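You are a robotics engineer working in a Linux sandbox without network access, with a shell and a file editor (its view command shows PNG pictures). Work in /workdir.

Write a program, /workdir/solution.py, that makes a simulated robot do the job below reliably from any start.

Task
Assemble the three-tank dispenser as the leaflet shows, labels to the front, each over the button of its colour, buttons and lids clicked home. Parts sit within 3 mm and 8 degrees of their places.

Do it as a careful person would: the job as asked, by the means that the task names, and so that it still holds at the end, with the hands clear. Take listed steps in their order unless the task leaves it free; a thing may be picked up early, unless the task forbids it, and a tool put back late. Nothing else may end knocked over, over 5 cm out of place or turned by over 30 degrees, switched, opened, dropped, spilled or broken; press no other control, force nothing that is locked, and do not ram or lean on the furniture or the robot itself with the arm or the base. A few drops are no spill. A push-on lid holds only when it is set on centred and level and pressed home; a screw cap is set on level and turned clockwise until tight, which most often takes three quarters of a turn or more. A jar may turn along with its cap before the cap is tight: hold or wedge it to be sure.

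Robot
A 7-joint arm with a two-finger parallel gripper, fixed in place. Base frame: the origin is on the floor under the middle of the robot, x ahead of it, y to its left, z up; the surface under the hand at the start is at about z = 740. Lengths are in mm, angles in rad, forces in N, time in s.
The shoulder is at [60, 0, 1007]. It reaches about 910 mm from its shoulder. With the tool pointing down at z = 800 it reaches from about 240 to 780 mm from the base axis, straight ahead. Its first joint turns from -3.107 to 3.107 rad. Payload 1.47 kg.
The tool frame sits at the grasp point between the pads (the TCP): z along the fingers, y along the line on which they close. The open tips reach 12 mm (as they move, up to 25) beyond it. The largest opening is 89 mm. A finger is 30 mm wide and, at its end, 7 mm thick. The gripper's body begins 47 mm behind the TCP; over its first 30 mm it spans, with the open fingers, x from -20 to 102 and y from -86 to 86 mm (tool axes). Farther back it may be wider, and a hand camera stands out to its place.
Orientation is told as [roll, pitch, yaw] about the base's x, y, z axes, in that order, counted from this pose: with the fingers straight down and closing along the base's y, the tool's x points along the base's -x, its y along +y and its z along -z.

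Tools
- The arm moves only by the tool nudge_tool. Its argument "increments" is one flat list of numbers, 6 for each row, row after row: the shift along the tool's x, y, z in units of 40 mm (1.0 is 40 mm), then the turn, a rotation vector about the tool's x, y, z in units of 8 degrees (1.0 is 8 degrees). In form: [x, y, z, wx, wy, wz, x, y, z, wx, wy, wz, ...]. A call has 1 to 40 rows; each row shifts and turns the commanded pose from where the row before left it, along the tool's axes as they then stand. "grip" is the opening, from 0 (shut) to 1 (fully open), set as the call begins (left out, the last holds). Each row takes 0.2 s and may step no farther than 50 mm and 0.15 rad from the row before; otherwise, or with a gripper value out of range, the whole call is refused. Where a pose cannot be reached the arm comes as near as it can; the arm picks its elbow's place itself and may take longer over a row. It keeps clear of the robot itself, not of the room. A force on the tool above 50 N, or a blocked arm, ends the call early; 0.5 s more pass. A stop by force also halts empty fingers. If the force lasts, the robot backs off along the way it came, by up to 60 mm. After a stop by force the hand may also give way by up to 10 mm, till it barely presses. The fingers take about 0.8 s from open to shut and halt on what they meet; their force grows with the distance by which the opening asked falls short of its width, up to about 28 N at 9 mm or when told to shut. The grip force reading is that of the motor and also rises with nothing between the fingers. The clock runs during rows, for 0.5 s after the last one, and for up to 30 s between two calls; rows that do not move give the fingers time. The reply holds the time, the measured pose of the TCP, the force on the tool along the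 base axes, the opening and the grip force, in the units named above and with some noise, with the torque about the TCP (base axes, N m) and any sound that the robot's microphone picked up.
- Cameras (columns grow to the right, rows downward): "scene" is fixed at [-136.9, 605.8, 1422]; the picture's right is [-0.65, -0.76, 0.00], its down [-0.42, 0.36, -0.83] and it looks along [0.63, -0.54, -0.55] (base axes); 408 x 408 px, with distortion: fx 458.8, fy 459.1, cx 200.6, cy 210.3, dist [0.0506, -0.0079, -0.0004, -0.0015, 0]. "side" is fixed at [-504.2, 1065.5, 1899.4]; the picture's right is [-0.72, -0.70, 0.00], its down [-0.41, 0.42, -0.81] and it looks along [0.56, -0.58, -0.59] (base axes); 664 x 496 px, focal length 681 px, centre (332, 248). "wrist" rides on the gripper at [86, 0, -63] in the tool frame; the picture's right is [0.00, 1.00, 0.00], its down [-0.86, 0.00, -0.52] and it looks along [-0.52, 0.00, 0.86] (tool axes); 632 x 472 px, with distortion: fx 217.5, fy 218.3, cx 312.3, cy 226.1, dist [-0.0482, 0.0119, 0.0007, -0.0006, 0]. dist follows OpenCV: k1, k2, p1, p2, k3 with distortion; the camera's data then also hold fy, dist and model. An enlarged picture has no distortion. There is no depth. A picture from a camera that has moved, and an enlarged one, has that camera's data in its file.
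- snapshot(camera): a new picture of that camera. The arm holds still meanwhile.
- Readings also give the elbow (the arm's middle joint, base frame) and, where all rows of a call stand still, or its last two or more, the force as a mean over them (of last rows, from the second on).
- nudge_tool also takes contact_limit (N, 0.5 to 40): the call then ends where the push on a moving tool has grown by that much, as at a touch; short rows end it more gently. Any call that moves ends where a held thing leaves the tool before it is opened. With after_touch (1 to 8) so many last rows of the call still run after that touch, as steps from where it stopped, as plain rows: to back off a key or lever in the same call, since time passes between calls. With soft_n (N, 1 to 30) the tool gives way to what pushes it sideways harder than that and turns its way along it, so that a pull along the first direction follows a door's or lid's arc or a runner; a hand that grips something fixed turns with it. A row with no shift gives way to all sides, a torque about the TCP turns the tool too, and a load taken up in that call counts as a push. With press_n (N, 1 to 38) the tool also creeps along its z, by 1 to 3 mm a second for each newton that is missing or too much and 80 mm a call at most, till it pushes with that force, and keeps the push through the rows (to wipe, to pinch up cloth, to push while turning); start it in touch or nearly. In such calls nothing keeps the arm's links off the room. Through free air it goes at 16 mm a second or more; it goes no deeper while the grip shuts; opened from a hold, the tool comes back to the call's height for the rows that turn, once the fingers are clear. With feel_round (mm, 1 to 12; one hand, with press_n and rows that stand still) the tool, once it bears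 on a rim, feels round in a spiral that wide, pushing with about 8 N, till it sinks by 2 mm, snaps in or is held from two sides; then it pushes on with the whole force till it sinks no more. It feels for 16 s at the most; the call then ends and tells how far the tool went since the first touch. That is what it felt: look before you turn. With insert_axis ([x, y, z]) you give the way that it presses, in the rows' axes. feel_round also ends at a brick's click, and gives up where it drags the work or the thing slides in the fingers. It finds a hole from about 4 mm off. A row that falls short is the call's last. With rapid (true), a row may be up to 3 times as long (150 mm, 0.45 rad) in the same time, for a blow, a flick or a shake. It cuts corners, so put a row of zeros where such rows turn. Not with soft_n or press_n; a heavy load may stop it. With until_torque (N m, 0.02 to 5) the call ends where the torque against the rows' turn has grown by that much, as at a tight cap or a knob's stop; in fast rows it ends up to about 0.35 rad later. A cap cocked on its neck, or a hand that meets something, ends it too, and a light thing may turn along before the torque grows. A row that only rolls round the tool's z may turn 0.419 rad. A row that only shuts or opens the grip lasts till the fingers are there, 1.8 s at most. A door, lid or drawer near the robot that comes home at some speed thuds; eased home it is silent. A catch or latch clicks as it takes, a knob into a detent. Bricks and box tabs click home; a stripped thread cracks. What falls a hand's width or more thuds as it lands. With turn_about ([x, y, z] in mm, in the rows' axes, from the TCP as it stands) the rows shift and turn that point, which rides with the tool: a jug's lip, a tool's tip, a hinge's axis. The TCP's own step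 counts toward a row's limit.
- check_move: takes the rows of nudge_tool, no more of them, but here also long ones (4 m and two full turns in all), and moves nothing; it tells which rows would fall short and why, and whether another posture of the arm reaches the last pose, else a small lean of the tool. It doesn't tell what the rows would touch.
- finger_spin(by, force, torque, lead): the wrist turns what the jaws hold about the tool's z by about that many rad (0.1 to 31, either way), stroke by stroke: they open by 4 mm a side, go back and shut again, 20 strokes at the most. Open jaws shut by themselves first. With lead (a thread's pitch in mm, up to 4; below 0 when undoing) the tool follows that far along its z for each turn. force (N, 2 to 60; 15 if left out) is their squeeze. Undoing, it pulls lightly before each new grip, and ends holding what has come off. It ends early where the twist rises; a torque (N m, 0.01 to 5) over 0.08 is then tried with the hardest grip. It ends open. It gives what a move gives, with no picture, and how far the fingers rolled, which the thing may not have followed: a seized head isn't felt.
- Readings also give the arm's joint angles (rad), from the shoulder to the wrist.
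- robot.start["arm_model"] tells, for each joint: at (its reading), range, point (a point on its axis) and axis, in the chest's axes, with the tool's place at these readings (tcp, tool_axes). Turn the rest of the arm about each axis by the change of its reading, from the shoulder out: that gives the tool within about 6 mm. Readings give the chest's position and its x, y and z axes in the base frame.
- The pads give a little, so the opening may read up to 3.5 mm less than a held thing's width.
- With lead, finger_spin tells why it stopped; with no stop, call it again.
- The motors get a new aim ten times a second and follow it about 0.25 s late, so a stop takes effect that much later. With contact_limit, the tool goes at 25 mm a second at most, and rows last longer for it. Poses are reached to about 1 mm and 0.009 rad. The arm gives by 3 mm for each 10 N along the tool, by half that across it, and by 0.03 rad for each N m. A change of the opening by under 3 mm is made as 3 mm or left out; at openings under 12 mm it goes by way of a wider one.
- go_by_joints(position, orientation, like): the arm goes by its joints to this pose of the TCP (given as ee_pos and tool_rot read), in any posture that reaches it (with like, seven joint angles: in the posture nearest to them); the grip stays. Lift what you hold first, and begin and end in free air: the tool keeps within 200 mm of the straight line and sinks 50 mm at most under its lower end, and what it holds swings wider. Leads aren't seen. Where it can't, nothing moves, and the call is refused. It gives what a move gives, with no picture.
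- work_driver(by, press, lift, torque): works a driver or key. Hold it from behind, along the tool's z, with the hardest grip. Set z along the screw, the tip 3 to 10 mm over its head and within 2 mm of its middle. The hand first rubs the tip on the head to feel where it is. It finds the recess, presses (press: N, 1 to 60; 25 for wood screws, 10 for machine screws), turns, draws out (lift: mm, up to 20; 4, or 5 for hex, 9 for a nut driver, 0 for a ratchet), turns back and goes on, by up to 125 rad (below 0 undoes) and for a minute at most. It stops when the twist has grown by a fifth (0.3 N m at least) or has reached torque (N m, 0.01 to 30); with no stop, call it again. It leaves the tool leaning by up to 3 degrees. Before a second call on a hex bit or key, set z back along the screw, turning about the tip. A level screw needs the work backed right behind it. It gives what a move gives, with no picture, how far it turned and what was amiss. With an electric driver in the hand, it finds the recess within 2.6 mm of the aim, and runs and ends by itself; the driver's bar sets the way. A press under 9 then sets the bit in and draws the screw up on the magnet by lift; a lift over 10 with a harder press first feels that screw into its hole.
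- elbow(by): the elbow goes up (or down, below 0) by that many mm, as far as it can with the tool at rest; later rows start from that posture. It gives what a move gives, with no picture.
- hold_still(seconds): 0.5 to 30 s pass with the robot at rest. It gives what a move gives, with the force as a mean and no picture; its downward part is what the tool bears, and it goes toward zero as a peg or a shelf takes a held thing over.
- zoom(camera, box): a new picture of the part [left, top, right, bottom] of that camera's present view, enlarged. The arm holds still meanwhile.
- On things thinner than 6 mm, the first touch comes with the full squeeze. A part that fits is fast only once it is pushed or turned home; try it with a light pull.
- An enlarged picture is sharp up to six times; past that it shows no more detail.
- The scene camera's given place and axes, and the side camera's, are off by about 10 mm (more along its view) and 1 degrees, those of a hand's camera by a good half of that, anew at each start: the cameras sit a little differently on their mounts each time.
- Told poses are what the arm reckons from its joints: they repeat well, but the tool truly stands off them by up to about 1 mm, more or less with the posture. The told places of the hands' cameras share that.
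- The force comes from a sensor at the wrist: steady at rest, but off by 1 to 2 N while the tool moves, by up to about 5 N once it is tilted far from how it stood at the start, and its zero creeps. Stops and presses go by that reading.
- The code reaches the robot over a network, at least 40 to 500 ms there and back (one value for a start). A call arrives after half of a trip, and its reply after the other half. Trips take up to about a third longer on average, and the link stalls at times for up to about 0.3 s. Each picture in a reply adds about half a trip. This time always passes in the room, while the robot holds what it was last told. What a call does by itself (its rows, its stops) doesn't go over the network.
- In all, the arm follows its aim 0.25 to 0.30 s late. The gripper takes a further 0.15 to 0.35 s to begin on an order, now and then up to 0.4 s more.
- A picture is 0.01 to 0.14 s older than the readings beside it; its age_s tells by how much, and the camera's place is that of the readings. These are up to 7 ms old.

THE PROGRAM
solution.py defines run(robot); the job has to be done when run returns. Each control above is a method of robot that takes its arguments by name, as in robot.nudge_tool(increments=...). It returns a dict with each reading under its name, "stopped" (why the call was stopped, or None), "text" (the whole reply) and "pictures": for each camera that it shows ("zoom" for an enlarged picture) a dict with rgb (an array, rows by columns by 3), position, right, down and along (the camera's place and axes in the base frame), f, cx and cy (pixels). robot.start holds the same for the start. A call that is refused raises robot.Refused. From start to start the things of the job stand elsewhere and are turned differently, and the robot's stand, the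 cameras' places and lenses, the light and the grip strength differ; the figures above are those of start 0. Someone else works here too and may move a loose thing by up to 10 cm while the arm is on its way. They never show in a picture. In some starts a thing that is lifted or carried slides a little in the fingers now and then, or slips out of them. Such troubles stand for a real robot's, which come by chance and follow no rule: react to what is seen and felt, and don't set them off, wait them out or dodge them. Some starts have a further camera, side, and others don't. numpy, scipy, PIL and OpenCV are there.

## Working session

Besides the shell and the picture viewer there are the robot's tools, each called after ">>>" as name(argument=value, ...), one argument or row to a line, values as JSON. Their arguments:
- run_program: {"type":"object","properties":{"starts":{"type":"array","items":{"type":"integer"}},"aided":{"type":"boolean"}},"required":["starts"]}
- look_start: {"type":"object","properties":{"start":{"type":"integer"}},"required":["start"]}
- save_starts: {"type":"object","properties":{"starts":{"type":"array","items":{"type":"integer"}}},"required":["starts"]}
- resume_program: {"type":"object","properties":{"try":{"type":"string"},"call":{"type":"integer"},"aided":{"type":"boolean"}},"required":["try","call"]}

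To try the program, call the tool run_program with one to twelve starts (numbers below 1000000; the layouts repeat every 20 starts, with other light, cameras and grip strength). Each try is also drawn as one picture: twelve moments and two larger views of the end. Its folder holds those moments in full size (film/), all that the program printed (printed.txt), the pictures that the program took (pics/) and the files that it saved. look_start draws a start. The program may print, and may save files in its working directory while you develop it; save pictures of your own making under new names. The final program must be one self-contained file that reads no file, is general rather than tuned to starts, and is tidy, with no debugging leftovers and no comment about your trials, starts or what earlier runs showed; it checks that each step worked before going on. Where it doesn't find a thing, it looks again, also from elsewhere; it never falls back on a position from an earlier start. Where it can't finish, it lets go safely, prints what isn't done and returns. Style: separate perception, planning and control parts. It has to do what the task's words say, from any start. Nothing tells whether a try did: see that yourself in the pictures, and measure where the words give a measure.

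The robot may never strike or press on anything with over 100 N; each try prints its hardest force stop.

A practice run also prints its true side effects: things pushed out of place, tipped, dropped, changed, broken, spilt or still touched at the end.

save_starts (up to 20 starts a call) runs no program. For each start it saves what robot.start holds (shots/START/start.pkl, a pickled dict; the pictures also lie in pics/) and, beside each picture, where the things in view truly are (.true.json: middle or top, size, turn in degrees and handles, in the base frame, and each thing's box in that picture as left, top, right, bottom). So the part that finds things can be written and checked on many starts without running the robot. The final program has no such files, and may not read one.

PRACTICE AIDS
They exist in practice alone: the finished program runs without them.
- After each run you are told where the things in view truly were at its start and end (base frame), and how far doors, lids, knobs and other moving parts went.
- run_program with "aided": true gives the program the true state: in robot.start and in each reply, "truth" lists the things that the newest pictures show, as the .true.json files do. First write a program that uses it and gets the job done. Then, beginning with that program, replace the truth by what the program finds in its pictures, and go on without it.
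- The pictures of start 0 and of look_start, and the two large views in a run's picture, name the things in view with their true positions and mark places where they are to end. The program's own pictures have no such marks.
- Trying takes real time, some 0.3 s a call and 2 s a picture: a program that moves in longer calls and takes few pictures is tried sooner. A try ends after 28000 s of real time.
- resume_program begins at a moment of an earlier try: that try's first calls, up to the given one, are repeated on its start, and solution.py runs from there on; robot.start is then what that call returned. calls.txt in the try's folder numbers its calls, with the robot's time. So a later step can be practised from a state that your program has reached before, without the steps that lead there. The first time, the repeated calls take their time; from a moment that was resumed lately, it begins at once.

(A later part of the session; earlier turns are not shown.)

```bash
cd /workdir && ls -la . src tools && wc -l src/*.py && cat src/00_head.py src/10_geometry.py src/20_shapes.py
```

```text
.:
total 116
drwxr-xr-x  9 agent agent  4096 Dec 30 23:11 .
drwxr-xr-x 22 root  root   4096 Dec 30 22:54 ..
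drwxr-xr-x  2 agent agent  4096 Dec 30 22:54 pics
drwxr-xr-x 19 agent agent  4096 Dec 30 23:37 runs
drwxr-xr-x 22 agent agent  4096 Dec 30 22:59 shots
-rw-r--r--  1 agent agent 81633 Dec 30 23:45 solution.py
drwxr-xr-x  2 agent agent  4096 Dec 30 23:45 src
drwxr-xr-x  3 agent agent  4096 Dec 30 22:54 start0
drwxr-xr-x  2 agent agent  4096 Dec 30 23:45 tools
drwxr-xr-x  2 agent agent  4096 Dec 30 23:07 view

src:
total 108
drwxr-xr-x 2 agent agent  4096 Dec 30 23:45 .
drwxr-xr-x 9 agent agent  4096 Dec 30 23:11 ..
-rw-r--r-- 1 agent agent   494 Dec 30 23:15 00_head.py
-rw-r--r-- 1 agent agent  4145 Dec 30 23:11 10_geometry.py
-rw-r--r-- 1 agent agent  4428 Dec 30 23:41 20_shapes.py
-rw-r--r-- 1 agent agent 13434 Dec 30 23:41 30_vision.py
-rw-r--r-- 1 agent agent 16056 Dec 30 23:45 40_scene.py
-rw-r--r-- 1 agent agent 17597 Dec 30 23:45 50_planning.py
-rw-r--r-- 1 agent agent  6230 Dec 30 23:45 60_control.py
-rw-r--r-- 1 agent agent  6510 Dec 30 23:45 65_worker.py
-rw-r--r-- 1 agent agent 10706 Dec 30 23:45 70_job.py

tools:
total 92
drwxr-xr-x 2 agent agent 4096 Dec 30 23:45 .
drwxr-xr-x 9 agent agent 4096 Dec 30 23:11 ..
-rwxr-xr-x 1 agent agent   96 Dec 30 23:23 build.sh
-rw-r--r-- 1 agent agent 1533 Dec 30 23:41 det.py
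-rw-r--r-- 1 agent agent 5010 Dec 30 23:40 dev.py
-rw-r--r-- 1 agent agent 2033 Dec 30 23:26 devlog.py
-rw-r--r-- 1 agent agent 1339 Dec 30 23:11 g1.py
-rw-r--r-- 1 agent agent 3322 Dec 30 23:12 g2.py
-rw-r--r-- 1 agent agent  665 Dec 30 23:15 h1.py
-rw-r--r-- 1 agent agent 2417 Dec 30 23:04 kin0.py
-rw-r--r-- 1 agent agent  677 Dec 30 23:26 lg.py
-rw-r--r-- 1 agent agent 2543 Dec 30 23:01 lib0.py
-rw-r--r-- 1 agent agent  943 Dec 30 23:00 m1.py
-rw-r--r-- 1 agent agent  598 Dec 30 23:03 mont.py
-rw-r--r-- 1 agent agent  256 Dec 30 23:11 mount0.npy
-rw-r--r-- 1 agent agent  256 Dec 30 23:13 mount1.npy
-rw-r--r-- 1 agent agent  968 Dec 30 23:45 plan.py
-rw-r--r-- 1 agent agent  708 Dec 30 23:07 pm.py
-rw-r--r-- 1 agent agent 3237 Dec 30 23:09 t1.py
-rw-r--r-- 1 agent agent  734 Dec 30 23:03 tt.py
-rw-r--r-- 1 agent agent 3622 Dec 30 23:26 x1.py
-rw-r--r-- 1 agent agent  539 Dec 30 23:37 x2.py
   16 src/00_head.py
  122 src/10_geometry.py
   96 src/20_shapes.py
  276 src/30_vision.py
  326 src/40_scene.py
  329 src/50_planning.py
  142 src/60_control.py
  133 src/65_worker.py
  217 src/70_job.py
 1657 total
"""Assembles the three-tank dispenser: tray, buttons, valves, seal rings, tanks and lids.

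Parts of this file: geometry and shapes, perception, planning, control, and the job itself.
Lengths are in mm, angles in rad, forces in N. Poses are 4 x 4 matrices in the base frame.
"""
import functools
import itertools
from dataclasses import dataclass, field

import cv2
import numpy as np
from scipy import ndimage
from scipy.spatial import ConvexHull
from scipy.spatial.transform import Rotation


# ======================================================================================
# Geometry
# ======================================================================================

UP = np.array([0.0, 0.0, 1.0])
FINGERS_DOWN = np.diag([-1.0, 1.0, -1.0, 1.0])
deg = np.radians


def shift(x=0.0, y=0.0, z=0.0):
    pose = np.eye(4)
    pose[:3, 3] = x, y, z
    return pose


def turn(x=0.0, y=0.0, z=0.0):
    pose = np.eye(4)
    pose[:3, :3] = Rotation.from_rotvec([x, y, z]).as_matrix()
    return pose


def twist(six):
    return shift(*six[:3]) @ turn(*six[3:])


def untwist(pose):
    return np.r_[pose[:3, 3], Rotation.from_matrix(pose[:3, :3]).as_rotvec()]


def inverse(pose):
    back = np.eye(4)
    back[:3, :3] = pose[:3, :3].T
    back[:3, 3] = -pose[:3, :3].T @ pose[:3, 3]
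    return back


def apply(pose, points):
    return np.asarray(points, float) @ pose[:3, :3].T + pose[:3, 3]


def adjoint(pose):
    """Carries a small twist from the pose's own axes into its parent's."""
    rot = pose[:3, :3]
    return np.block([[rot, np.cross(pose[:3, 3], rot.T).T], [np.zeros((3, 3)), rot]])


def heading(pose, axis=0):
    return float(np.arctan2(pose[1, axis], pose[0, axis]))


def lean(pose):
    return float(np.arccos(np.clip(pose[2, 2], -1, 1)))


def wrap(angle, period=2 * np.pi):
    return (angle + period / 2) % period - period / 2


def apart(a, b):
    return float(np.linalg.norm(a[:3, 3] - b[:3, 3]))


def between(a, b, part):
    """The pose that lies this part of the way from a to b."""
    pose = a @ turn(*untwist(inverse(a) @ b)[3:] * part)
    pose[:3, 3] = a[:3, 3] + part * (b[:3, 3] - a[:3, 3])
    return pose


def hand_pose(point, yaw, tilt=0.0):
    """Fingers down, the camera behind them as seen along yaw; tilt swings the tips toward it."""
    return shift(*point) @ turn(z=yaw) @ turn(y=tilt) @ FINGERS_DOWN


class Piece:
    """A convex piece of a shape: the hull of some points, grown by a radius.

    A flat piece is only an outline on a face; a solid one also hides what lies behind it.
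    """

    def __init__(self, points, radius=0.0, drawn=True):
        self.points, self.radius, self.drawn = np.asarray(points, float), radius, drawn
        self.solid = np.linalg.matrix_rank(self.points - self.points[0], 1e-6) == 3
        if self.solid:
            planes = ConvexHull(self.points).equations
            self.planes = planes[np.unique(planes.round(4), axis=0, return_index=True)[1]]
            self.planes[:, 3] -= radius

    def depth(self, points):
        """About the distance of points from the piece; negative inside."""
        return (points @ self.planes[:, :3].T + self.planes[:, 3]).max(-1)

    def hides(self, eye, points, skin=0.35):
        """Tells which points the piece, less a thin skin, hides from the eye."""
        start = self.planes[:, :3] @ eye + self.planes[:, 3] + skin
        slope = (points - eye) @ self.planes[:, :3].T
        slope[np.abs(slope) < 1e-9] = 1e-9
        cut = -start / slope
        enter = np.where(slope < 0, cut, 0.0).max(1).clip(0)
        return enter < np.where(slope > 0, cut, 1.0).min(1).clip(None, 1)


def box(xs, ys, zs, radius=0.0, **more):
    spans = [sorted({min(s) + radius, max(s) - radius}) for s in (xs, ys, zs)]
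    return Piece(list(itertools.product(*spans)), radius, **more)


def lathe(profile, at=(0, 0, 0), axis=2, sides=32, **more):
    """A round piece from (radius, height) pairs, about the z axis or the x axis."""
    angle = np.arange(sides) * 2 * np.pi / sides
    points = np.array([(r * np.cos(a), r * np.sin(a), h) for r, h in profile for a in angle])
    return Piece(np.roll(points, 1 if axis == 0 else 0, 1) + at, **more)


def slab(half_x, half_y, corner, heights, **more):
    """An upright prism whose ground plan is a rectangle with rounded corners."""
    angle = (np.arange(4)[:, None] + np.linspace(0, 1, 5)).ravel() * np.pi / 2
    signs = np.repeat([(1, 1), (-1, 1), (-1, -1), (1, -1)], 5, 0)
    plan = signs * (half_x - corner, half_y - corner) + corner * np.c_[np.cos(angle), np.sin(angle)]
    return Piece([(x, y, z) for z in heights for x, y in plan], **more)


# ======================================================================================
# Shapes of the hand, the housing and the parts
# ======================================================================================

FULL_GAP = 88.8


def finger_reach(gap):
    """How far the finger tips stand beyond the TCP at this opening."""
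    return float(np.sqrt(55.0 ** 2 - (gap / 2 - 9) ** 2) - 30.0)


def mirrored(rows):
    return [(x * a, y * b, z) for x, y, z in rows for a in (-1, 1) for b in (-1, 1)]


HAND_BODY = [
    Piece(mirrored([(19, 42, -47), (22, 51, -58), (36, 26, -148), (16, 48, -140), (30, 30, -95)])),
    lathe([(40, -148), (42, -290)], sides=12),
    box((-9, 9), (-55, 55), (-174, -156)),
    box((-57, -30), (-17, 17), (-126, -84)),
    Piece([(x, y, z) for x, z in ((77, -84), (100, -68), (112, -86), (88, -103)) for y in (-24, 24)]),
    Piece([(x, y, z) for x, z in ((34, -133), (34, -119), (80, -88), (86, -99)) for y in (-8, 8)])]


@functools.lru_cache(maxsize=None)
def _fingers(gap):
    tip, half = finger_reach(gap), gap / 2
    swing = np.arccos((half - 9) / 55.0) - deg(31.5)
    knuckle = (35 + 55 * np.cos(swing), -93 + 55 * np.sin(swing))
    pad = [(15, 0, 0), (15, 5, 0), (8, 7, 0), (8, 14, 14), (15, 0, 38), (15, 7, 38), (8, 18, 42)]
    link = [(15, half + 2, tip - 38), (9, half + 19, tip - 42), (15, 14, -55), (7, *knuckle),
            (7, knuckle[0] - 3, knuckle[1] - 9), (7, 48, -98)]
    pieces = []
    for side in (-1, 1):
        pieces += [Piece([(a * x, side * (half + y), tip - z) for x, y, z in pad for a in (-1, 1)]),
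                   Piece([(a * x, side * y, z) for x, y, z in link for a in (-1, 1)])]
    return pieces


def hand_shape(gap):
    """The fingers, the gripper, its camera and the wrist, in the tool's axes."""
    return _fingers(round(min(max(gap, 0), FULL_GAP))) + HAND_BODY


# The housing's axes: on the table under the middle hole, x to the back, y to the left.
BAY_Y = (80.0, 0.0, -80.0)
PLATE_TOP, SHELF_TOP, WALL_TOP = 5.0, 98.0, 148.0
COLLAR_FRONT, COLLAR_Z, WALL_FRONT = -36.0, 84.0, 26.5


def _housing():
    pieces = [box((-84.6, 45.4), (-140, 140), (0, PLATE_TOP)),
              box((-21.8, WALL_FRONT), (-122, 122), (70, SHELF_TOP)),
              box((-21.8, WALL_FRONT), (-122, 122), (SHELF_TOP, SHELF_TOP)),
              box((WALL_FRONT, 36), (-122, 122), (PLATE_TOP, WALL_TOP), 1.0)]
    for side in (-1, 1):
        pieces += [box((-21.8, WALL_FRONT), (side * 112.3, side * 122), (PLATE_TOP, 70)),
                   box((-49.2, WALL_FRONT), (side * 101.3, side * 112), (PLATE_TOP, 12), 0.8)]
    for y in BAY_Y:
        pieces += [lathe([(12.3, SHELF_TOP)], (0, y, 0)),
                   lathe([(12.5, COLLAR_FRONT), (12.5, -21.8)], (0, y, COLLAR_Z), 0),
                   lathe([(12.5, COLLAR_FRONT)], (0, y, COLLAR_Z), 0),
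                   lathe([(8.7, COLLAR_FRONT)], (0, y, COLLAR_Z), 0)]
    return pieces


HOUSING = _housing()

# The leaflet's axes: the middle of the sheet's lower edge, x to the back. It leans on a foot.
SHEET_WIDTH, SHEET_LENGTH = 423.0, 302.5
SHEET = shift(z=4.0) @ turn(y=deg(14.3))
SHEET_CORNERS = apply(SHEET, [(0, side * SHEET_WIDTH / 2, z) for side in (-1, 1) for z in (0, SHEET_LENGTH)])
LEAFLET = [Piece(SHEET_CORNERS),
           Piece([*SHEET_CORNERS, *SHEET_CORNERS + (8, 0, 0),
                  *box((0, 108), (-SHEET_WIDTH / 2, SHEET_WIDTH / 2), (0, 5)).points], drawn=False)]

LABEL = box((-25.1, -25.1), (-20, 20), (28.4, 61.6))

# A part's axes: under its middle as it stands in the dispenser, x to the back.
SHAPES = {
    "tray": [slab(45, 100, 8, (0, 15.6)), box((-75, -45), (-7, 7), (0.7, 24), 1.5)],
    "button": [box((-10, 10), (-13, 13), (0, 26), 3.9),
               lathe([(7, 10), (7, 20.5), (5.5, 22)], (0, 0, 13), 0)],
    "valve": [lathe([(10.5, 0), (12, 1.8), (12, 30)]), lathe([(18, 30), (18, 41.2), (17.2, 42)]),
              lathe([(6, 42), (6, 58.7), (4.7, 60)])],
    "ring": [lathe([(16, 0), (16, 8)]), lathe([(16, 8)]), lathe([(6.9, 8)])],
    "tank": [slab(25, 25, 4.5, (0, 90)), slab(25, 25, 4.5, (90,)), LABEL],
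    "lid": [box((-22, 22), (-22, 22), (0, 7)), box((-25.5, 25.5), (-25.5, 25.5), (7, 11), 1.4),
            lathe([(8.7, 11), (8.7, 24), (7.7, 25)])]}




# The turn about its upright axis that leaves a part's shape as it is.
SYMMETRY = {"tray": 2 * np.pi, "button": 2 * np.pi, "tank": 2 * np.pi, "lid": np.pi / 2, "valve": 0, "ring": 0}
```

```bash
cd /workdir && cat src/30_vision.py src/40_scene.py
```

```text
# ======================================================================================
# Perception: pictures, and fitting shapes to their edges
# ======================================================================================

CAMERA_IN_TOOL = np.array([[0.0, -0.85586, -0.51721, 86.2],
                           [1.0, 0.0, 0.0, 0.0],
                           [0.0, -0.51721, 0.85586, -63.9],
                           [0.0, 0.0, 0.0, 1.0]])
POSE_NOISE = np.array([0.3, 0.3, 0.3, 0.0008, 0.0008, 0.0008])
ROUGH_NOISE = np.array([2.0, 2.0, 2.0, 0.003, 0.003, 0.003])
MOUNT_FREEDOM = np.array([6.0, 6.0, 10.0, 0.015, 0.015, 0.015])
TABLE_HEIGHT = 740.0


class View:
    """An undistorted picture with its camera. mount is the camera's offset from its told place."""

    def __init__(self, picture, mount=None, gap=None):
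        self.f, self.centre = picture["f"], np.array([picture["cx"], picture["cy"]]) - 0.5
        self.told = np.eye(4)
        axes = np.stack([picture[k] for k in ("right", "down", "along")], 1)
        self.told[:3, :3] = Rotation.from_matrix(axes).as_matrix()
        self.told[:3, 3] = picture["position"]
        self.mount = np.eye(4) if mount is None else mount
        self.gap = gap
        self.rgb = np.ascontiguousarray(picture["rgb"][..., :3])
        self.size = np.array(self.rgb.shape[1::-1])
        self.valid = np.ones(self.rgb.shape[:2], np.uint8)
        if np.any(picture.get("dist", 0)):
            ideal = np.array([[self.f, 0, self.centre[0]], [0, self.f, self.centre[1]], [0, 0, 1]])
            lens = ideal.copy()
            lens[1, 1] = picture.get("fy", self.f)
            maps = cv2.initUndistortRectifyMap(lens, np.array(picture["dist"], float), None, ideal,
                                               tuple(map(int, self.size)), cv2.CV_32FC1)
            self.rgb = cv2.remap(self.rgb, *maps, cv2.INTER_CUBIC)
            self.valid = cv2.remap(self.valid, *maps, cv2.INTER_NEAREST)
        if gap is not None:
            self.valid &= 1 - self.silhouette(hand_shape(gap), self.tool, grow=4.0)
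        self._tones = None

    @property
    def camera(self):
        return self.told @ self.mount

    @property
    def tool(self):
        return self.told @ inverse(CAMERA_IN_TOOL)

    @property
    def tones(self):
        """Log brightness and two log colour ratios: shade changes only the first."""
        if self._tones is None:
            log = np.log(cv2.GaussianBlur(self.rgb.astype(np.float32), (0, 0), 0.9) + 12)
            ratios = np.dstack([log[..., 0] - log[..., 2],
                                log[..., 1] - (log[..., 0] + log[..., 2]) / 2])
            self._tones = np.dstack([log.mean(2), cv2.GaussianBlur(ratios, (0, 0), 0.7)])
        return self._tones

    def pixels(self, local):
        return self.f * local[..., :2] / np.maximum(local[..., 2:], 1.0) + self.centre

    def project(self, points):
        return self.pixels(apply(inverse(self.camera), points))

    def ground(self, pixels, height):
        """Where the rays through these pixels meet a level plane."""
        rays = np.c_[(np.asarray(pixels) - self.centre) / self.f, np.ones(len(pixels))]
        rays = rays @ self.camera[:3, :3].T
        eye = self.camera[:3, 3]
        return eye + rays * (height - eye[2]) / np.minimum(rays[:, 2:], -0.05)

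    def sees(self, pixels):
        return sample(self.valid, pixels, cv2.INTER_NEAREST, cv2.BORDER_CONSTANT) > 0

    def silhouette(self, shape, pose, grow=0.0):
        mask = np.zeros(self.rgb.shape[:2], np.uint8)
        to_camera = inverse(self.camera) @ pose
        for piece in shape:
            local = apply(to_camera, piece.points)
            if piece.solid and local[:, 2].max() > 5:
                local[:, 2] = local[:, 2].clip(5)
                rim = (piece.radius + grow) / local[:, None, 2:] * self.f * OCTAGON
                points = (self.pixels(local)[:, None] + rim).reshape(-1, 2).clip(-2e4, 2e4)
                hull = cv2.convexHull((points * 8).round().astype(np.int32))
                cv2.fillConvexPoly(mask, hull, 1, shift=3)
        return mask


OCTAGON = np.array([(np.cos(a), np.sin(a)) for a in np.arange(8) * np.pi / 4])


def sample(image, pixels, how=cv2.INTER_LINEAR, border=cv2.BORDER_REPLICATE):
    """Image values at an array of pixel places."""
    flat = np.asarray(pixels, np.float32).reshape(-1, 2)
    padded = np.zeros((len(flat) // 512 + 1, 512, 2), np.float32)
    padded.reshape(-1, 2)[:len(flat)] = flat.clip(-3e4, 3e4)
    values = cv2.remap(image, padded, None, how, borderMode=border)
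    return values.reshape(-1, *image.shape[2:])[:len(flat)].reshape(
        *np.shape(pixels)[:-1], *image.shape[2:])


def hidden(view, points, blockers):
    """Tells which points (base frame) lie behind any of the placed shapes."""
    behind = np.zeros(len(points), bool)
    for shape, pose in blockers:
        back = inverse(pose)
        eye, local = apply(back, view.camera[:3, 3]), apply(back, points)
        for piece in shape:
            if piece.solid:
                behind |= piece.hides(eye, local)
    return behind


def outline(view, shape, pose, blockers=(), spacing=6.0):
    """Visible points on the outlines of a shape's pieces, in the camera's axes, with normals."""
    to_camera = inverse(view.camera) @ pose
    points, normals, owners = [], [], []
    for index, piece in enumerate(shape):
        local = apply(to_camera, piece.points)
        if not piece.drawn or local[:, 2].min() < 15:
            continue
        flat = view.pixels(local)
        ring = cv2.convexHull(flat.astype(np.float32), returnPoints=False).ravel()
        ring = np.r_[ring, ring[0]]
        sides = np.diff(flat[ring], axis=0)
        ends = np.r_[0, np.cumsum(np.linalg.norm(sides, axis=1))]
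        along = np.arange(spacing / 2, ends[-1], spacing)
        side = np.searchsorted(ends, along) - 1
        first, second = local[ring[side]], local[ring[side + 1]]
        part = ((along - ends[side]) / (ends[side + 1] - ends[side]))[:, None]
        part = part * first[:, 2:] / (part * first[:, 2:] + (1 - part) * second[:, 2:])
        out = np.cross(second, first)
        out /= np.linalg.norm(out, axis=1, keepdims=True)
        points.append(first + part * (second - first) + piece.radius * out)
        normals.append(out[:, :2] / np.linalg.norm(out[:, :2], axis=1, keepdims=True))
        owners.append(np.full(len(side), index))
    if not points:
        return np.zeros((0, 3)), np.zeros((0, 2)), np.zeros(0, int)
    points, normals, owners = map(np.concatenate, (points, normals, owners))
    keep = view.sees(view.pixels(points))
    points, normals, owners = points[keep], normals[keep], owners[keep]
    placed = apply(view.camera, points)
    keep = ~hidden(view, placed, blockers)
    for index, piece in enumerate(shape):
        keep &= (owners == index) | ~hidden(view, placed, [([piece], pose)])
    return points[keep], normals[keep], owners[keep]


def edge_profiles(view, pixels, normals, reach):
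    """Edge strength (0 to 1) at each whole-pixel step along the normals."""
    steps = np.arange(-reach - 1, reach + 2)[None, :, None, None]
    across = np.array([-2.0, 0.0, 2.0])[None, None, :, None]
    tangents = normals[:, ::-1] * (1, -1)
    places = pixels[:, None, None] + steps * normals[:, None, None] + across * tangents[:, None, None]
    tones = sample(view.tones, places).mean(2)
    slope = np.linalg.norm((tones[:, 2:] - tones[:, :-2]) * (1.0, 1.5, 1.5), axis=2)
    return slope / (slope + 0.08)


def match_edges(view, points, normals, width):
    """For each outline point, the offset (px) of the likeliest edge near it, and its strength."""
    reach = int(2.5 * width) + 2
    strength = edge_profiles(view, view.pixels(points), normals, reach)
    middle = strength[:, 1:-1]
    peaks = (middle >= strength[:, :-2]) & (middle > strength[:, 2:])
    offsets = np.arange(1 - reach, reach)
    clear = (middle - 0.22).clip(0) * peaks
    best = np.argmax(clear * np.exp(-0.5 * (offsets / width) ** 2), 1)
    rows = np.arange(len(points))
    low, top, high = (strength[rows, best + k] for k in range(3))
    fine = (0.5 * (low - high) / np.minimum(low - 2 * top + high, -1e-6)).clip(-0.5, 0.5)
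    return offsets[best] + fine, (clear[rows, best] / 0.4).clip(0, 1)


def pixel_slopes(view, points, normals):
    """How far outline points move along their normals for a twist in the camera's axes."""
    depth = points[:, 2:]
    slope = np.c_[normals, -(normals * points[:, :2]).sum(1, keepdims=True) / depth] * view.f / depth
    return np.c_[slope, np.cross(points, slope)]


def view_equations(view, shape, pose, blockers, width, noise):
    """Normal equations for the shape's twist in one camera's axes, and how well it fits there."""
    points, normals, _ = outline(view, shape, pose, blockers)
    if len(points) < 8:
        return np.zeros((6, 6)), np.zeros(6), 0, 0.0
    width_px = max(width * view.f / np.median(points[:, 2]), 0.8)
    offset, strength = match_edges(view, points, normals, width_px)
    weight = strength * (1 - (offset / (2.5 * width_px + 0.5)) ** 2).clip(0) ** 2
    slopes = pixel_slopes(view, points, normals)
    scaled = slopes.T * weight / (1.0 + width_px) ** 2
    matrix, vector = scaled @ slopes, scaled @ offset
    damp = np.linalg.inv(np.eye(6) + matrix * noise ** 2)
    return damp @ matrix, damp @ vector, len(points), weight.sum()


@dataclass
class Fit:
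    pose: np.ndarray
    match: float
    points: int
    spread: np.ndarray


def fit_shape(views, shape, guess, freedom, widths, blockers=(), axes=None, calibrate=False,
              noise=POSE_NOISE):
    """Moves a shape from its guessed pose until its outlines lie on the pictures' edges.

    freedom: how far it may be off along and about each of the axes (its own by default).
    widths: how far (mm) edges are looked for, round by round.
    calibrate: also correct the mount that the views share, in place.
    """
    axes = guess if axes is None else axes
    offset = inverse(axes) @ guess
    frame, mount = axes.copy(), views[0].mount
    prior = 1 / np.r_[freedom, MOUNT_FREEDOM if calibrate else np.full(6, 1e-7)].clip(1e-7) ** 2
    for width in widths:
        matrix = np.diag(prior)
        vector = -prior * np.r_[untwist(inverse(axes) @ frame), untwist(mount) * calibrate]
        count = agree = 0
        for view in views:
            m, v, n, good = view_equations(view, shape, frame @ offset, blockers, width, noise)
            chain = np.hstack([adjoint(inverse(view.camera) @ frame), -np.eye(6)])
            matrix += chain.T @ m @ chain
            vector += chain.T @ v
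            count, agree = count + n, agree + good
        step = np.linalg.solve(matrix, vector)
        frame = frame @ twist(step[:6])
        if calibrate:
            mount[:] = mount @ twist(step[6:])
    spread = np.sqrt(np.diag(np.linalg.inv(matrix))[:6])
    return Fit(frame @ offset, agree / max(count, 1), count, spread)


def edge_scores(view, points, normals, step):
    """The mean edge strength under each of several sets of outline points."""
    blur = max(0.5 * step * view.f / np.median(points[..., 2]), 0.7)
    tones = cv2.GaussianBlur(view.tones * np.float32((1.0, 1.5, 1.5)), (0, 0), blur)
    pixels = view.pixels(points)
    slope = sum(sample(cv2.Sobel(tones, -1, 1 - k, k), pixels) * normals[:, k:k + 1].astype(np.float32)
                for k in (0, 1))
    contrast = np.linalg.norm(slope, axis=-1) * np.hypot(blur, 1.2) * 0.3
    return (contrast / (contrast + 0.25) * view.sees(pixels)).mean(-1)


def search_shape(views, shape, guess, spans, step, yaws=(0.0,), blockers=()):
    """Tries a shape on a grid of places round its guessed pose; gives the pose that fits best."""
    steps = [np.arange(-(span // step), span // step + 1) * step for span in spans]
    offsets = np.array(list(itertools.product(*steps))) @ guess[:3, :3].T
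    scores = np.zeros((len(yaws), len(offsets)))
    for (row, yaw), view in itertools.product(enumerate(yaws), views):
        points, normals, _ = outline(view, shape, guess @ turn(z=yaw), blockers)
        if len(points) >= 8:
            some = slice(None, None, len(points) // 200 + 1)
            moved = points[some] + (offsets @ view.camera[:3, :3])[:, None]
            scores[row] += edge_scores(view, moved, normals[some], step) * min(len(points), 200)
    row, column = np.unravel_index(scores.argmax(), scores.shape)
    return shift(*offsets[column]) @ guess @ turn(z=yaws[row])


def find_mount(views, shape, guess):
    """Sets the shared mount roughly, so that views from several sides agree on a shape's place."""
    middle = np.concatenate([piece.points for piece in shape]).mean(0)
    rows = [np.c_[np.eye(3), np.zeros((3, 3))] / 8, [[0, 0, 0, 0, 0, 1 / 4]]]
    values = [np.zeros(3), [TABLE_HEIGHT / 4]]
    for view in views:
        pose = search_shape([view], shape, guess, (21, 21, 18), 3.0)
        fit = fit_shape([view], shape, pose, (4, 4, 4, 0.01, 0.01, 0.02), (3, 2, 1.5, 1), noise=0.0)
        weight = max(fit.match - 0.35, 0.01) * 2
        rows.append(weight * np.c_[-view.camera[:3, :3], np.eye(3)])
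        values.append(weight * (apply(fit.pose, middle) - guess[:3, :3] @ middle))
    solution = np.linalg.lstsq(np.vstack(rows), np.concatenate(values), rcond=None)[0]
    views[0].mount[:] = views[0].mount @ shift(*solution[:3])
    return shift(*solution[3:] - guess[:3, 3]) @ guess


# ======================================================================================
# Perception: the table, the housing, the leaflet and the loose parts
# ======================================================================================

@dataclass
class Table:
    """The top's axes (x to the back, the origin under the robot) and its edges in them."""
    axes: np.ndarray
    low: np.ndarray
    high: np.ndarray

    @property
    def height(self):
        return self.axes[2, 3]

    def holds(self, points, margin=0.0):
        flat = apply(inverse(self.axes), points)[..., :2]
        return ((flat > self.low + margin) & (flat < self.high - margin)).all(-1)

    def grid(self, cell, height=0.0):
        """The middles of square cells over the top, in the base frame."""
        xs, ys = (np.arange(a, b, cell) for a, b in zip(self.low, self.high))
        return apply(self.axes, np.stack(np.meshgrid(xs, ys, [height], indexing="ij"), -1)[:, :, 0])


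def wood_tone(views, table):
    """The tones of the warmest colour that covers much of this area."""
    tones = []
    for view in views:
        pixels = view.project(table.grid(12.0))
        tones.append(sample(view.tones, pixels)[view.sees(pixels)])
    tones = np.concatenate(tones)
    counts, edges = np.histogram(tones[:, 1], 150, (-1, 2))
    counts = ndimage.gaussian_filter1d(counts.astype(float), 2.0)
    peaks = (counts == ndimage.maximum_filter1d(counts, 9)) & (counts > 0.006 * len(tones))
    warmest = edges[np.flatnonzero(peaks)[-1]] + 0.01
    return np.median(tones[np.abs(tones[:, 1] - warmest) < 0.06], 0)


def cover_of(tones, wood):
    """How sure it is (0 to 1) that tones belong to something other than wood, lit or in shade."""
    light, warm, green = np.moveaxis(tones - wood, -1, 0)
    warm = warm - 0.15 * light.clip(-0.8, 0)
    odd = np.maximum.reduce([-warm / 0.16, warm / 0.3, np.abs(green) / 0.08, -light / 1.3])
    return (2 * odd - 1.5).clip(0, 1).astype(np.float32)


def cover_map(view, wood):
    return cv2.morphologyEx(cover_of(view.tones, wood), cv2.MORPH_CLOSE, np.ones((5, 5)))


def colour(tones, wood):
    """How far tones lie from grey and from wood, and their hues."""
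    warm, green = tones[..., 1] - wood[1] + 0.45, tones[..., 2] - wood[2] + 0.03
    return np.hypot(green, 0.4 * (warm - warm.clip(-0.2, 0.55))), np.arctan2(green, 0.6 * warm)


def main_hue(strength, hue):
    return float(np.angle((strength ** 3 * np.exp(1j * hue)).sum()))


def tones_on(views, points, blockers):
    """What the views show at those of the points that they have in sight."""
    tones = [np.zeros((0, 3))]
    for view in views:
        pixels = view.project(points)
        tones.append(sample(view.tones, pixels)[view.sees(pixels) & ~hidden(view, points, blockers)])
    return np.concatenate(tones)


def inner_points(shape):
    return np.concatenate([piece.points + part * (piece.points.mean(0) - piece.points)
                           for piece in shape if piece.solid for part in (0.2, 0.35, 0.5)])


def find_table(groups, height):
    """The rectangle round the largest patch of wood; each group of views is from one camera."""
    area = Table(shift(z=height), np.array([-500.0, -1100.0]), np.array([1100.0, 1100.0]))
    cells = area.grid(4.0)
    seen = np.zeros(cells.shape[:2], np.uint8)
    for views in groups:
        wood = wood_tone(views, Table(area.axes, np.array([200.0, -500.0]), np.array([750.0, 500.0])))
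        for view in views:
            pixels = view.project(cells)
            seen |= view.sees(pixels) & (sample(cover_map(view, wood), pixels) < 0.3)
    patches, _ = ndimage.label(ndimage.binary_opening(seen, iterations=4))
    sizes = np.bincount(patches.ravel())[1:]
    points = cells[np.isin(patches, 1 + np.flatnonzero(sizes > 0.2 * sizes.max()))][:, :2]
    middle = points.mean(0)
    yaws = np.arctan2(middle[1], middle[0]) + deg(np.arange(-45, 45, 0.25))
    spans = np.ptp(points[ConvexHull(points).vertices] @ [np.cos(yaws), np.sin(yaws)], axis=0)
    axes = shift(z=height) @ turn(z=yaws[np.argmin(spans)])
    flat = points @ axes[:2, :2]
    return Table(axes, flat.min(0) - 3, flat.max(0) + 3)


class Survey:
    """Pictures from above, merged into maps of what stands on the table."""

    CELL = 2.0

    def __init__(self, views, table):
        self.views, self.table = views, table
        self.wood = wood_tone(views, table)
        self.covers = [cover_map(view, self.wood) for view in views]
        self.cells = table.grid(self.CELL)
        self.layer = functools.lru_cache(maxsize=None)(self._layer)

    def _layer(self, height):
        """How sure it is that each cell is filled at this height: no view sees wood through it."""
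        filled = np.ones(self.cells.shape[:2], np.float32)
        for view, cover in zip(self.views, self.covers):
            pixels = view.project(self.cells + height * UP)
            filled = np.minimum(filled, np.where(view.sees(pixels), sample(cover, pixels), 1))
        return filled

    def nearest(self, pose, count, blockers=()):
        """The views that have a place in sight from nearest by."""
        point = pose[None, :3, 3] + 8 * UP
        views = [view for view in self.views
                 if view.sees(view.project(point))[0] and not hidden(view, point, blockers)[0]]
        return sorted(views, key=lambda view: apart(view.camera, pose))[:count]

    def mean_over(self, image, inside, yaw, size):
        """For each cell, the image's mean over a region (told by a test) that is placed there."""
        steps = np.arange(-(size // self.CELL), size // self.CELL + 1) * self.CELL
        kernel = inside(np.stack(np.meshgrid(steps, steps, [0.0], indexing="ij"), -1)[:, :, 0]
                        @ turn(z=yaw)[:3, :3]).astype(np.float32)
        return cv2.filter2D(image, -1, kernel / kernel.sum(), borderType=cv2.BORDER_CONSTANT)

    def peaks(self, scores, yaws, count, least, spacing):
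        """The poses with the best scores, one score map for each yaw."""
        best, which = np.max(scores, 0), np.argmax(scores, 0)
        found = []
        while len(found) < count and best.max() > least:
            cell = np.unravel_index(best.argmax(), best.shape)
            yaw = heading(self.table.axes) + yaws[which[cell]]
            found.append((shift(*self.cells[cell]) @ turn(z=yaw), float(best[cell])))
            best[np.linalg.norm(self.cells - self.cells[cell], axis=2) < spacing] = -1
        return found

    def find_fixture(self, shape, xs, ys):
        """Fits a large shape where its footprint is filled, with wood before and beside it."""
        def within(grow):
            return lambda p: ((p[..., 0] > xs[0] - grow) & (p[..., 0] < xs[1])
                              & (p[..., 1] > ys[0] - grow) & (p[..., 1] < ys[1] + grow))
        floor, yaws = self.layer(2.0), deg(np.arange(-24, 25, 3))
        size = np.hypot(max(np.abs(xs)), max(np.abs(ys))) + 25
        scores = [self.mean_over(floor, within(0), yaw, size) * 2
                  - self.mean_over(floor, lambda p: within(14)(p) & ~within(2)(p), yaw, size) - 1
                  for yaw in yaws]
        for pose, _ in self.peaks(scores, yaws, 5, 0.2, 30):
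            views = self.nearest(pose, 4)
            pose = search_shape(views, shape, pose, (16, 16, 24), 4.0, deg([-3, -1, 1, 3]))
            fit = fit_shape(views, shape, pose, (8, 8, 8, 0, 0, 0.05), (4, 3, 3, 2, 2), noise=ROUGH_NOISE)
            if fit.match > 0.5:
                return fit.pose
        return None

    def find_housing(self):
        return self.find_fixture(HOUSING, (-84.6, 45.4), (-140, 140))

    def find_leaflet(self):
        return self.find_fixture(LEAFLET, (0, 60), (-SHEET_WIDTH / 2, SHEET_WIDTH / 2))

    def read_leaflet(self, leaflet, blockers):
        """The hues of the three bays, left to right, from the leaflet's view from above."""
        sheet = leaflet @ SHEET
        ys, zs = np.arange(-70, -SHEET_WIDTH / 2 + 6, -0.7), np.arange(10, 85, 0.7)
        points = apply(sheet, np.stack(np.meshgrid([-1.0], ys, zs, indexing="ij"), -1).reshape(-1, 3))
        middle = sheet @ shift(0, ys.mean(), zs.mean())
        tones = np.tile(self.wood, (len(points), 1))
        for view in sorted(self.views, key=lambda view: -(inverse(middle) @ view.camera)[0, 3]
                           / apart(middle, view.camera) ** 2):
            pixels = view.project(points)
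            clear = view.sees(pixels) & ~hidden(view, points, blockers)
            tones[clear] = sample(view.tones, pixels)[clear]
        strength, hue = colour(tones.reshape(len(ys), len(zs), 3), self.wood)
        patches, count = ndimage.label(ndimage.binary_opening(strength > 0.12, iterations=3))
        if count != len(BAY_Y):
            return None
        return [main_hue(strength[patches == k], hue[patches == k]) for k in range(1, count + 1)]

    def footprint(self, placed, height, grow=0.0):
        """Marks the cells that placed shapes fill at this height."""
        mask = np.zeros(self.cells.shape[:2], bool)
        for shape, pose in placed:
            reach = max(np.linalg.norm(piece.points, axis=1).max() for piece in shape) + grow + 5
            near = np.linalg.norm(self.cells - pose[:3, 3], axis=2) < reach
            mask[near] |= depth_in(shape, apply(inverse(pose), self.cells[near] + height * UP)) < grow
        return mask

    def find_parts(self, wanted, fixed):
        """Finds up to the wanted number of each kind, the larger kinds first."""
        things = []
        for kind, height, step in SEARCH_ORDER:
            shape, known = SHAPES[kind], fixed + [thing.placed for thing in things]
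            layer = self.layer(height) * ~self.footprint(known, 2.0, 2.0) * ~self.footprint(known, height, 2.0)
            yaws = np.arange(0, np.pi / 2 if kind == "tank" else SYMMETRY[kind] or step, step)
            size = max(np.linalg.norm(piece.points[:, :2], axis=1).max() for piece in shape) + 12

            def within(low, high):
                return lambda p: np.abs(depth_in(shape, p + height * UP) - (low + high) / 2) < (high - low) / 2
            scores = [self.mean_over(layer, within(-14, -0.5), yaw, size)
                      - 0.7 * self.mean_over(layer, within(3, 9), yaw, size) for yaw in yaws]
            found = [examine(self.nearest(pose, 4, known), kind, pose, self.wood, known, 6.0, step)
                     for pose, _ in self.peaks(scores, yaws, 12 if wanted[kind] else 0, 0.35, 24)]
            taken = []
            for thing in sorted(filter(None, found), key=lambda thing: -thing.match):
                inner = apply(thing.pose, inner_points(shape))
                if len(taken) < wanted[kind] and self.table.holds(inner).all() and all(
                        depth_in(other, apply(inverse(pose), inner)).min() > 0
                        for other, pose in known + [other.placed for other in taken]):
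                    taken.append(thing)
            things += taken
        return things


# Each kind, the height at which its footprint is looked for, and the step between the turns tried.
SEARCH_ORDER = (("tray", 6.0, deg(5)), ("tank", 8.0, deg(15)), ("lid", 8.0, deg(15)),
                ("valve", 36.0, 1.0), ("button", 13.0, deg(20)), ("ring", 4.0, 1.0))


def depth_in(shape, points):
    return np.min([piece.depth(points) for piece in shape if piece.solid], 0)


@dataclass(eq=False)
class Thing:
    kind: str
    pose: np.ndarray
    hue: float = 0.0
    match: float = 0.0

    @property
    def placed(self):
        return SHAPES[self.kind], self.pose


def label_side(views, pose, wood, blockers):
    """Turns a tank's pose so that its label is where the colour shows. Gives the hue too."""
    grid = np.array([(-25.0, y, z) for y in np.linspace(-17, 17, 9) for z in (31, 34, 37, 53, 56, 59)])
    poses = [pose @ turn(z=k * np.pi / 2) for k in range(4)]
    looks = [colour(tones_on(views, apply(side, grid), blockers), wood) for side in poses]
    best = np.argmax([(strength - 0.04).clip(0, 0.1).sum() / (len(strength) + 5) for strength, _ in looks])
    return poses[best], main_hue(*looks[best])


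def examine(views, kind, guess, wood, blockers, span, swing):
    """The part of this kind that the views show near a guessed pose, or None."""
    if not views:
        return None
    shape = [piece for piece in SHAPES[kind] if piece is not LABEL]
    yaws = np.arange(-0.7 * swing, 0.7 * swing + 0.01, deg(2 if kind == "tray" else 7)) if SYMMETRY[kind] else [0]
    if kind in ("tank", "button"):
        yaws = np.arange(0, np.pi / 2, deg(6)) if kind == "tank" else np.r_[yaws, yaws + np.pi]
    pose = search_shape(views, shape, guess, (span, span, 0), 2.0, yaws, blockers)
    freedom = (4, 4, 0, 0, 0, 0.15 if SYMMETRY[kind] else 0)
    fit = fit_shape(views, shape, pose, freedom, (2, 1.5, 1, 1, 0.7), blockers)
    thing = Thing(kind, fit.pose, match=fit.match)
    tones = tones_on(views, apply(fit.pose, inner_points(shape[:1] if kind == "button" else shape)), blockers)
    if len(tones) < 10:
        return None
    strength, hue = colour(tones, wood)
    light, filled = np.median(tones[:, 0]) - wood[0], cover_of(tones, wood).mean()
    thing.notes = (round(fit.match, 2), round(float(filled), 2), round(float(light), 2), round(float(np.median(strength)), 2))
    DEBUG.append(thing)
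    if (fit.match < (0.25 if kind == "tank" else 0.45) or filled < 0.7
            or (np.median(strength) > 0.13) != (kind == "button") or (light > -0.35 if kind == "ring" else light < -1.0)):
        return None
    if kind == "button":
        thing.hue = main_hue(strength, hue)
    if kind == "tank":
        thing.pose, thing.hue = label_side(views, fit.pose, wood, blockers)
    return thing

DEBUG = []

@dataclass
class Scene:
    """What is known of the room."""
    table: Table
    housing: np.ndarray = None
    leaflet: np.ndarray = None
    wood: np.ndarray = None
    loose: list = field(default_factory=list)
    fitted: list = field(default_factory=list)

    def built(self):
        return [(HOUSING, self.housing)] + [thing.placed for thing in self.fitted]

    def fixtures(self):
        """What the hand has to keep off. Whatever lies behind or beside the table counts as wall."""
        (front, right), (back, left) = self.table.low, self.table.high
        room = [box(xs, ys, (-50, 1500)) for xs, ys in (
            ((back + 10, back + 500), (right - 500, left + 500)),
            ((-500, back + 10), (right - 500, right - 10)), ((-500, back + 10), (left + 60, left + 500)))]
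        if self.leaflet is None:
            return [(room, self.table.axes), self.layer(SHEET_LENGTH + 5)]
        return [(room, self.table.axes), (LEAFLET, self.leaflet), *self.built()]

    def layer(self, height):
        """A block that covers the table up to this height."""
        return [box(*zip(self.table.low, self.table.high), (-50, height))], self.table.axes

    def everything(self, but=None):
        return [(LEAFLET, self.leaflet), *self.built(),
                *(thing.placed for thing in self.loose if thing is not but)]

    def changed(self, view, around, radius=200.0):
        """Tells whether a view shows the table round a point otherwise than it is known."""
        known = np.zeros_like(view.valid)
        for shape, pose in self.everything():
            known |= view.silhouette(shape, pose, grow=9.0)
        cells = self.table.grid(3.0)
        pixels = view.project(cells)
        strange = ((sample(cover_map(view, self.wood) * (1 - known), pixels) > 0.7) & view.sees(pixels)
                   & (np.linalg.norm(cells - around, axis=2) < radius) & self.table.holds(cells, 15))
        if ndimage.binary_erosion(strange, iterations=2).sum() > 8:
            return True
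        for thing in self.loose:
            tones = tones_on([view], apply(thing.pose, inner_points(SHAPES[thing.kind])), ())
            if (np.linalg.norm(thing.pose[:3, 3] - around) < radius and len(tones) > 20
                    and cover_of(tones, self.wood).mean() < 0.4):
                return True
        return False
```

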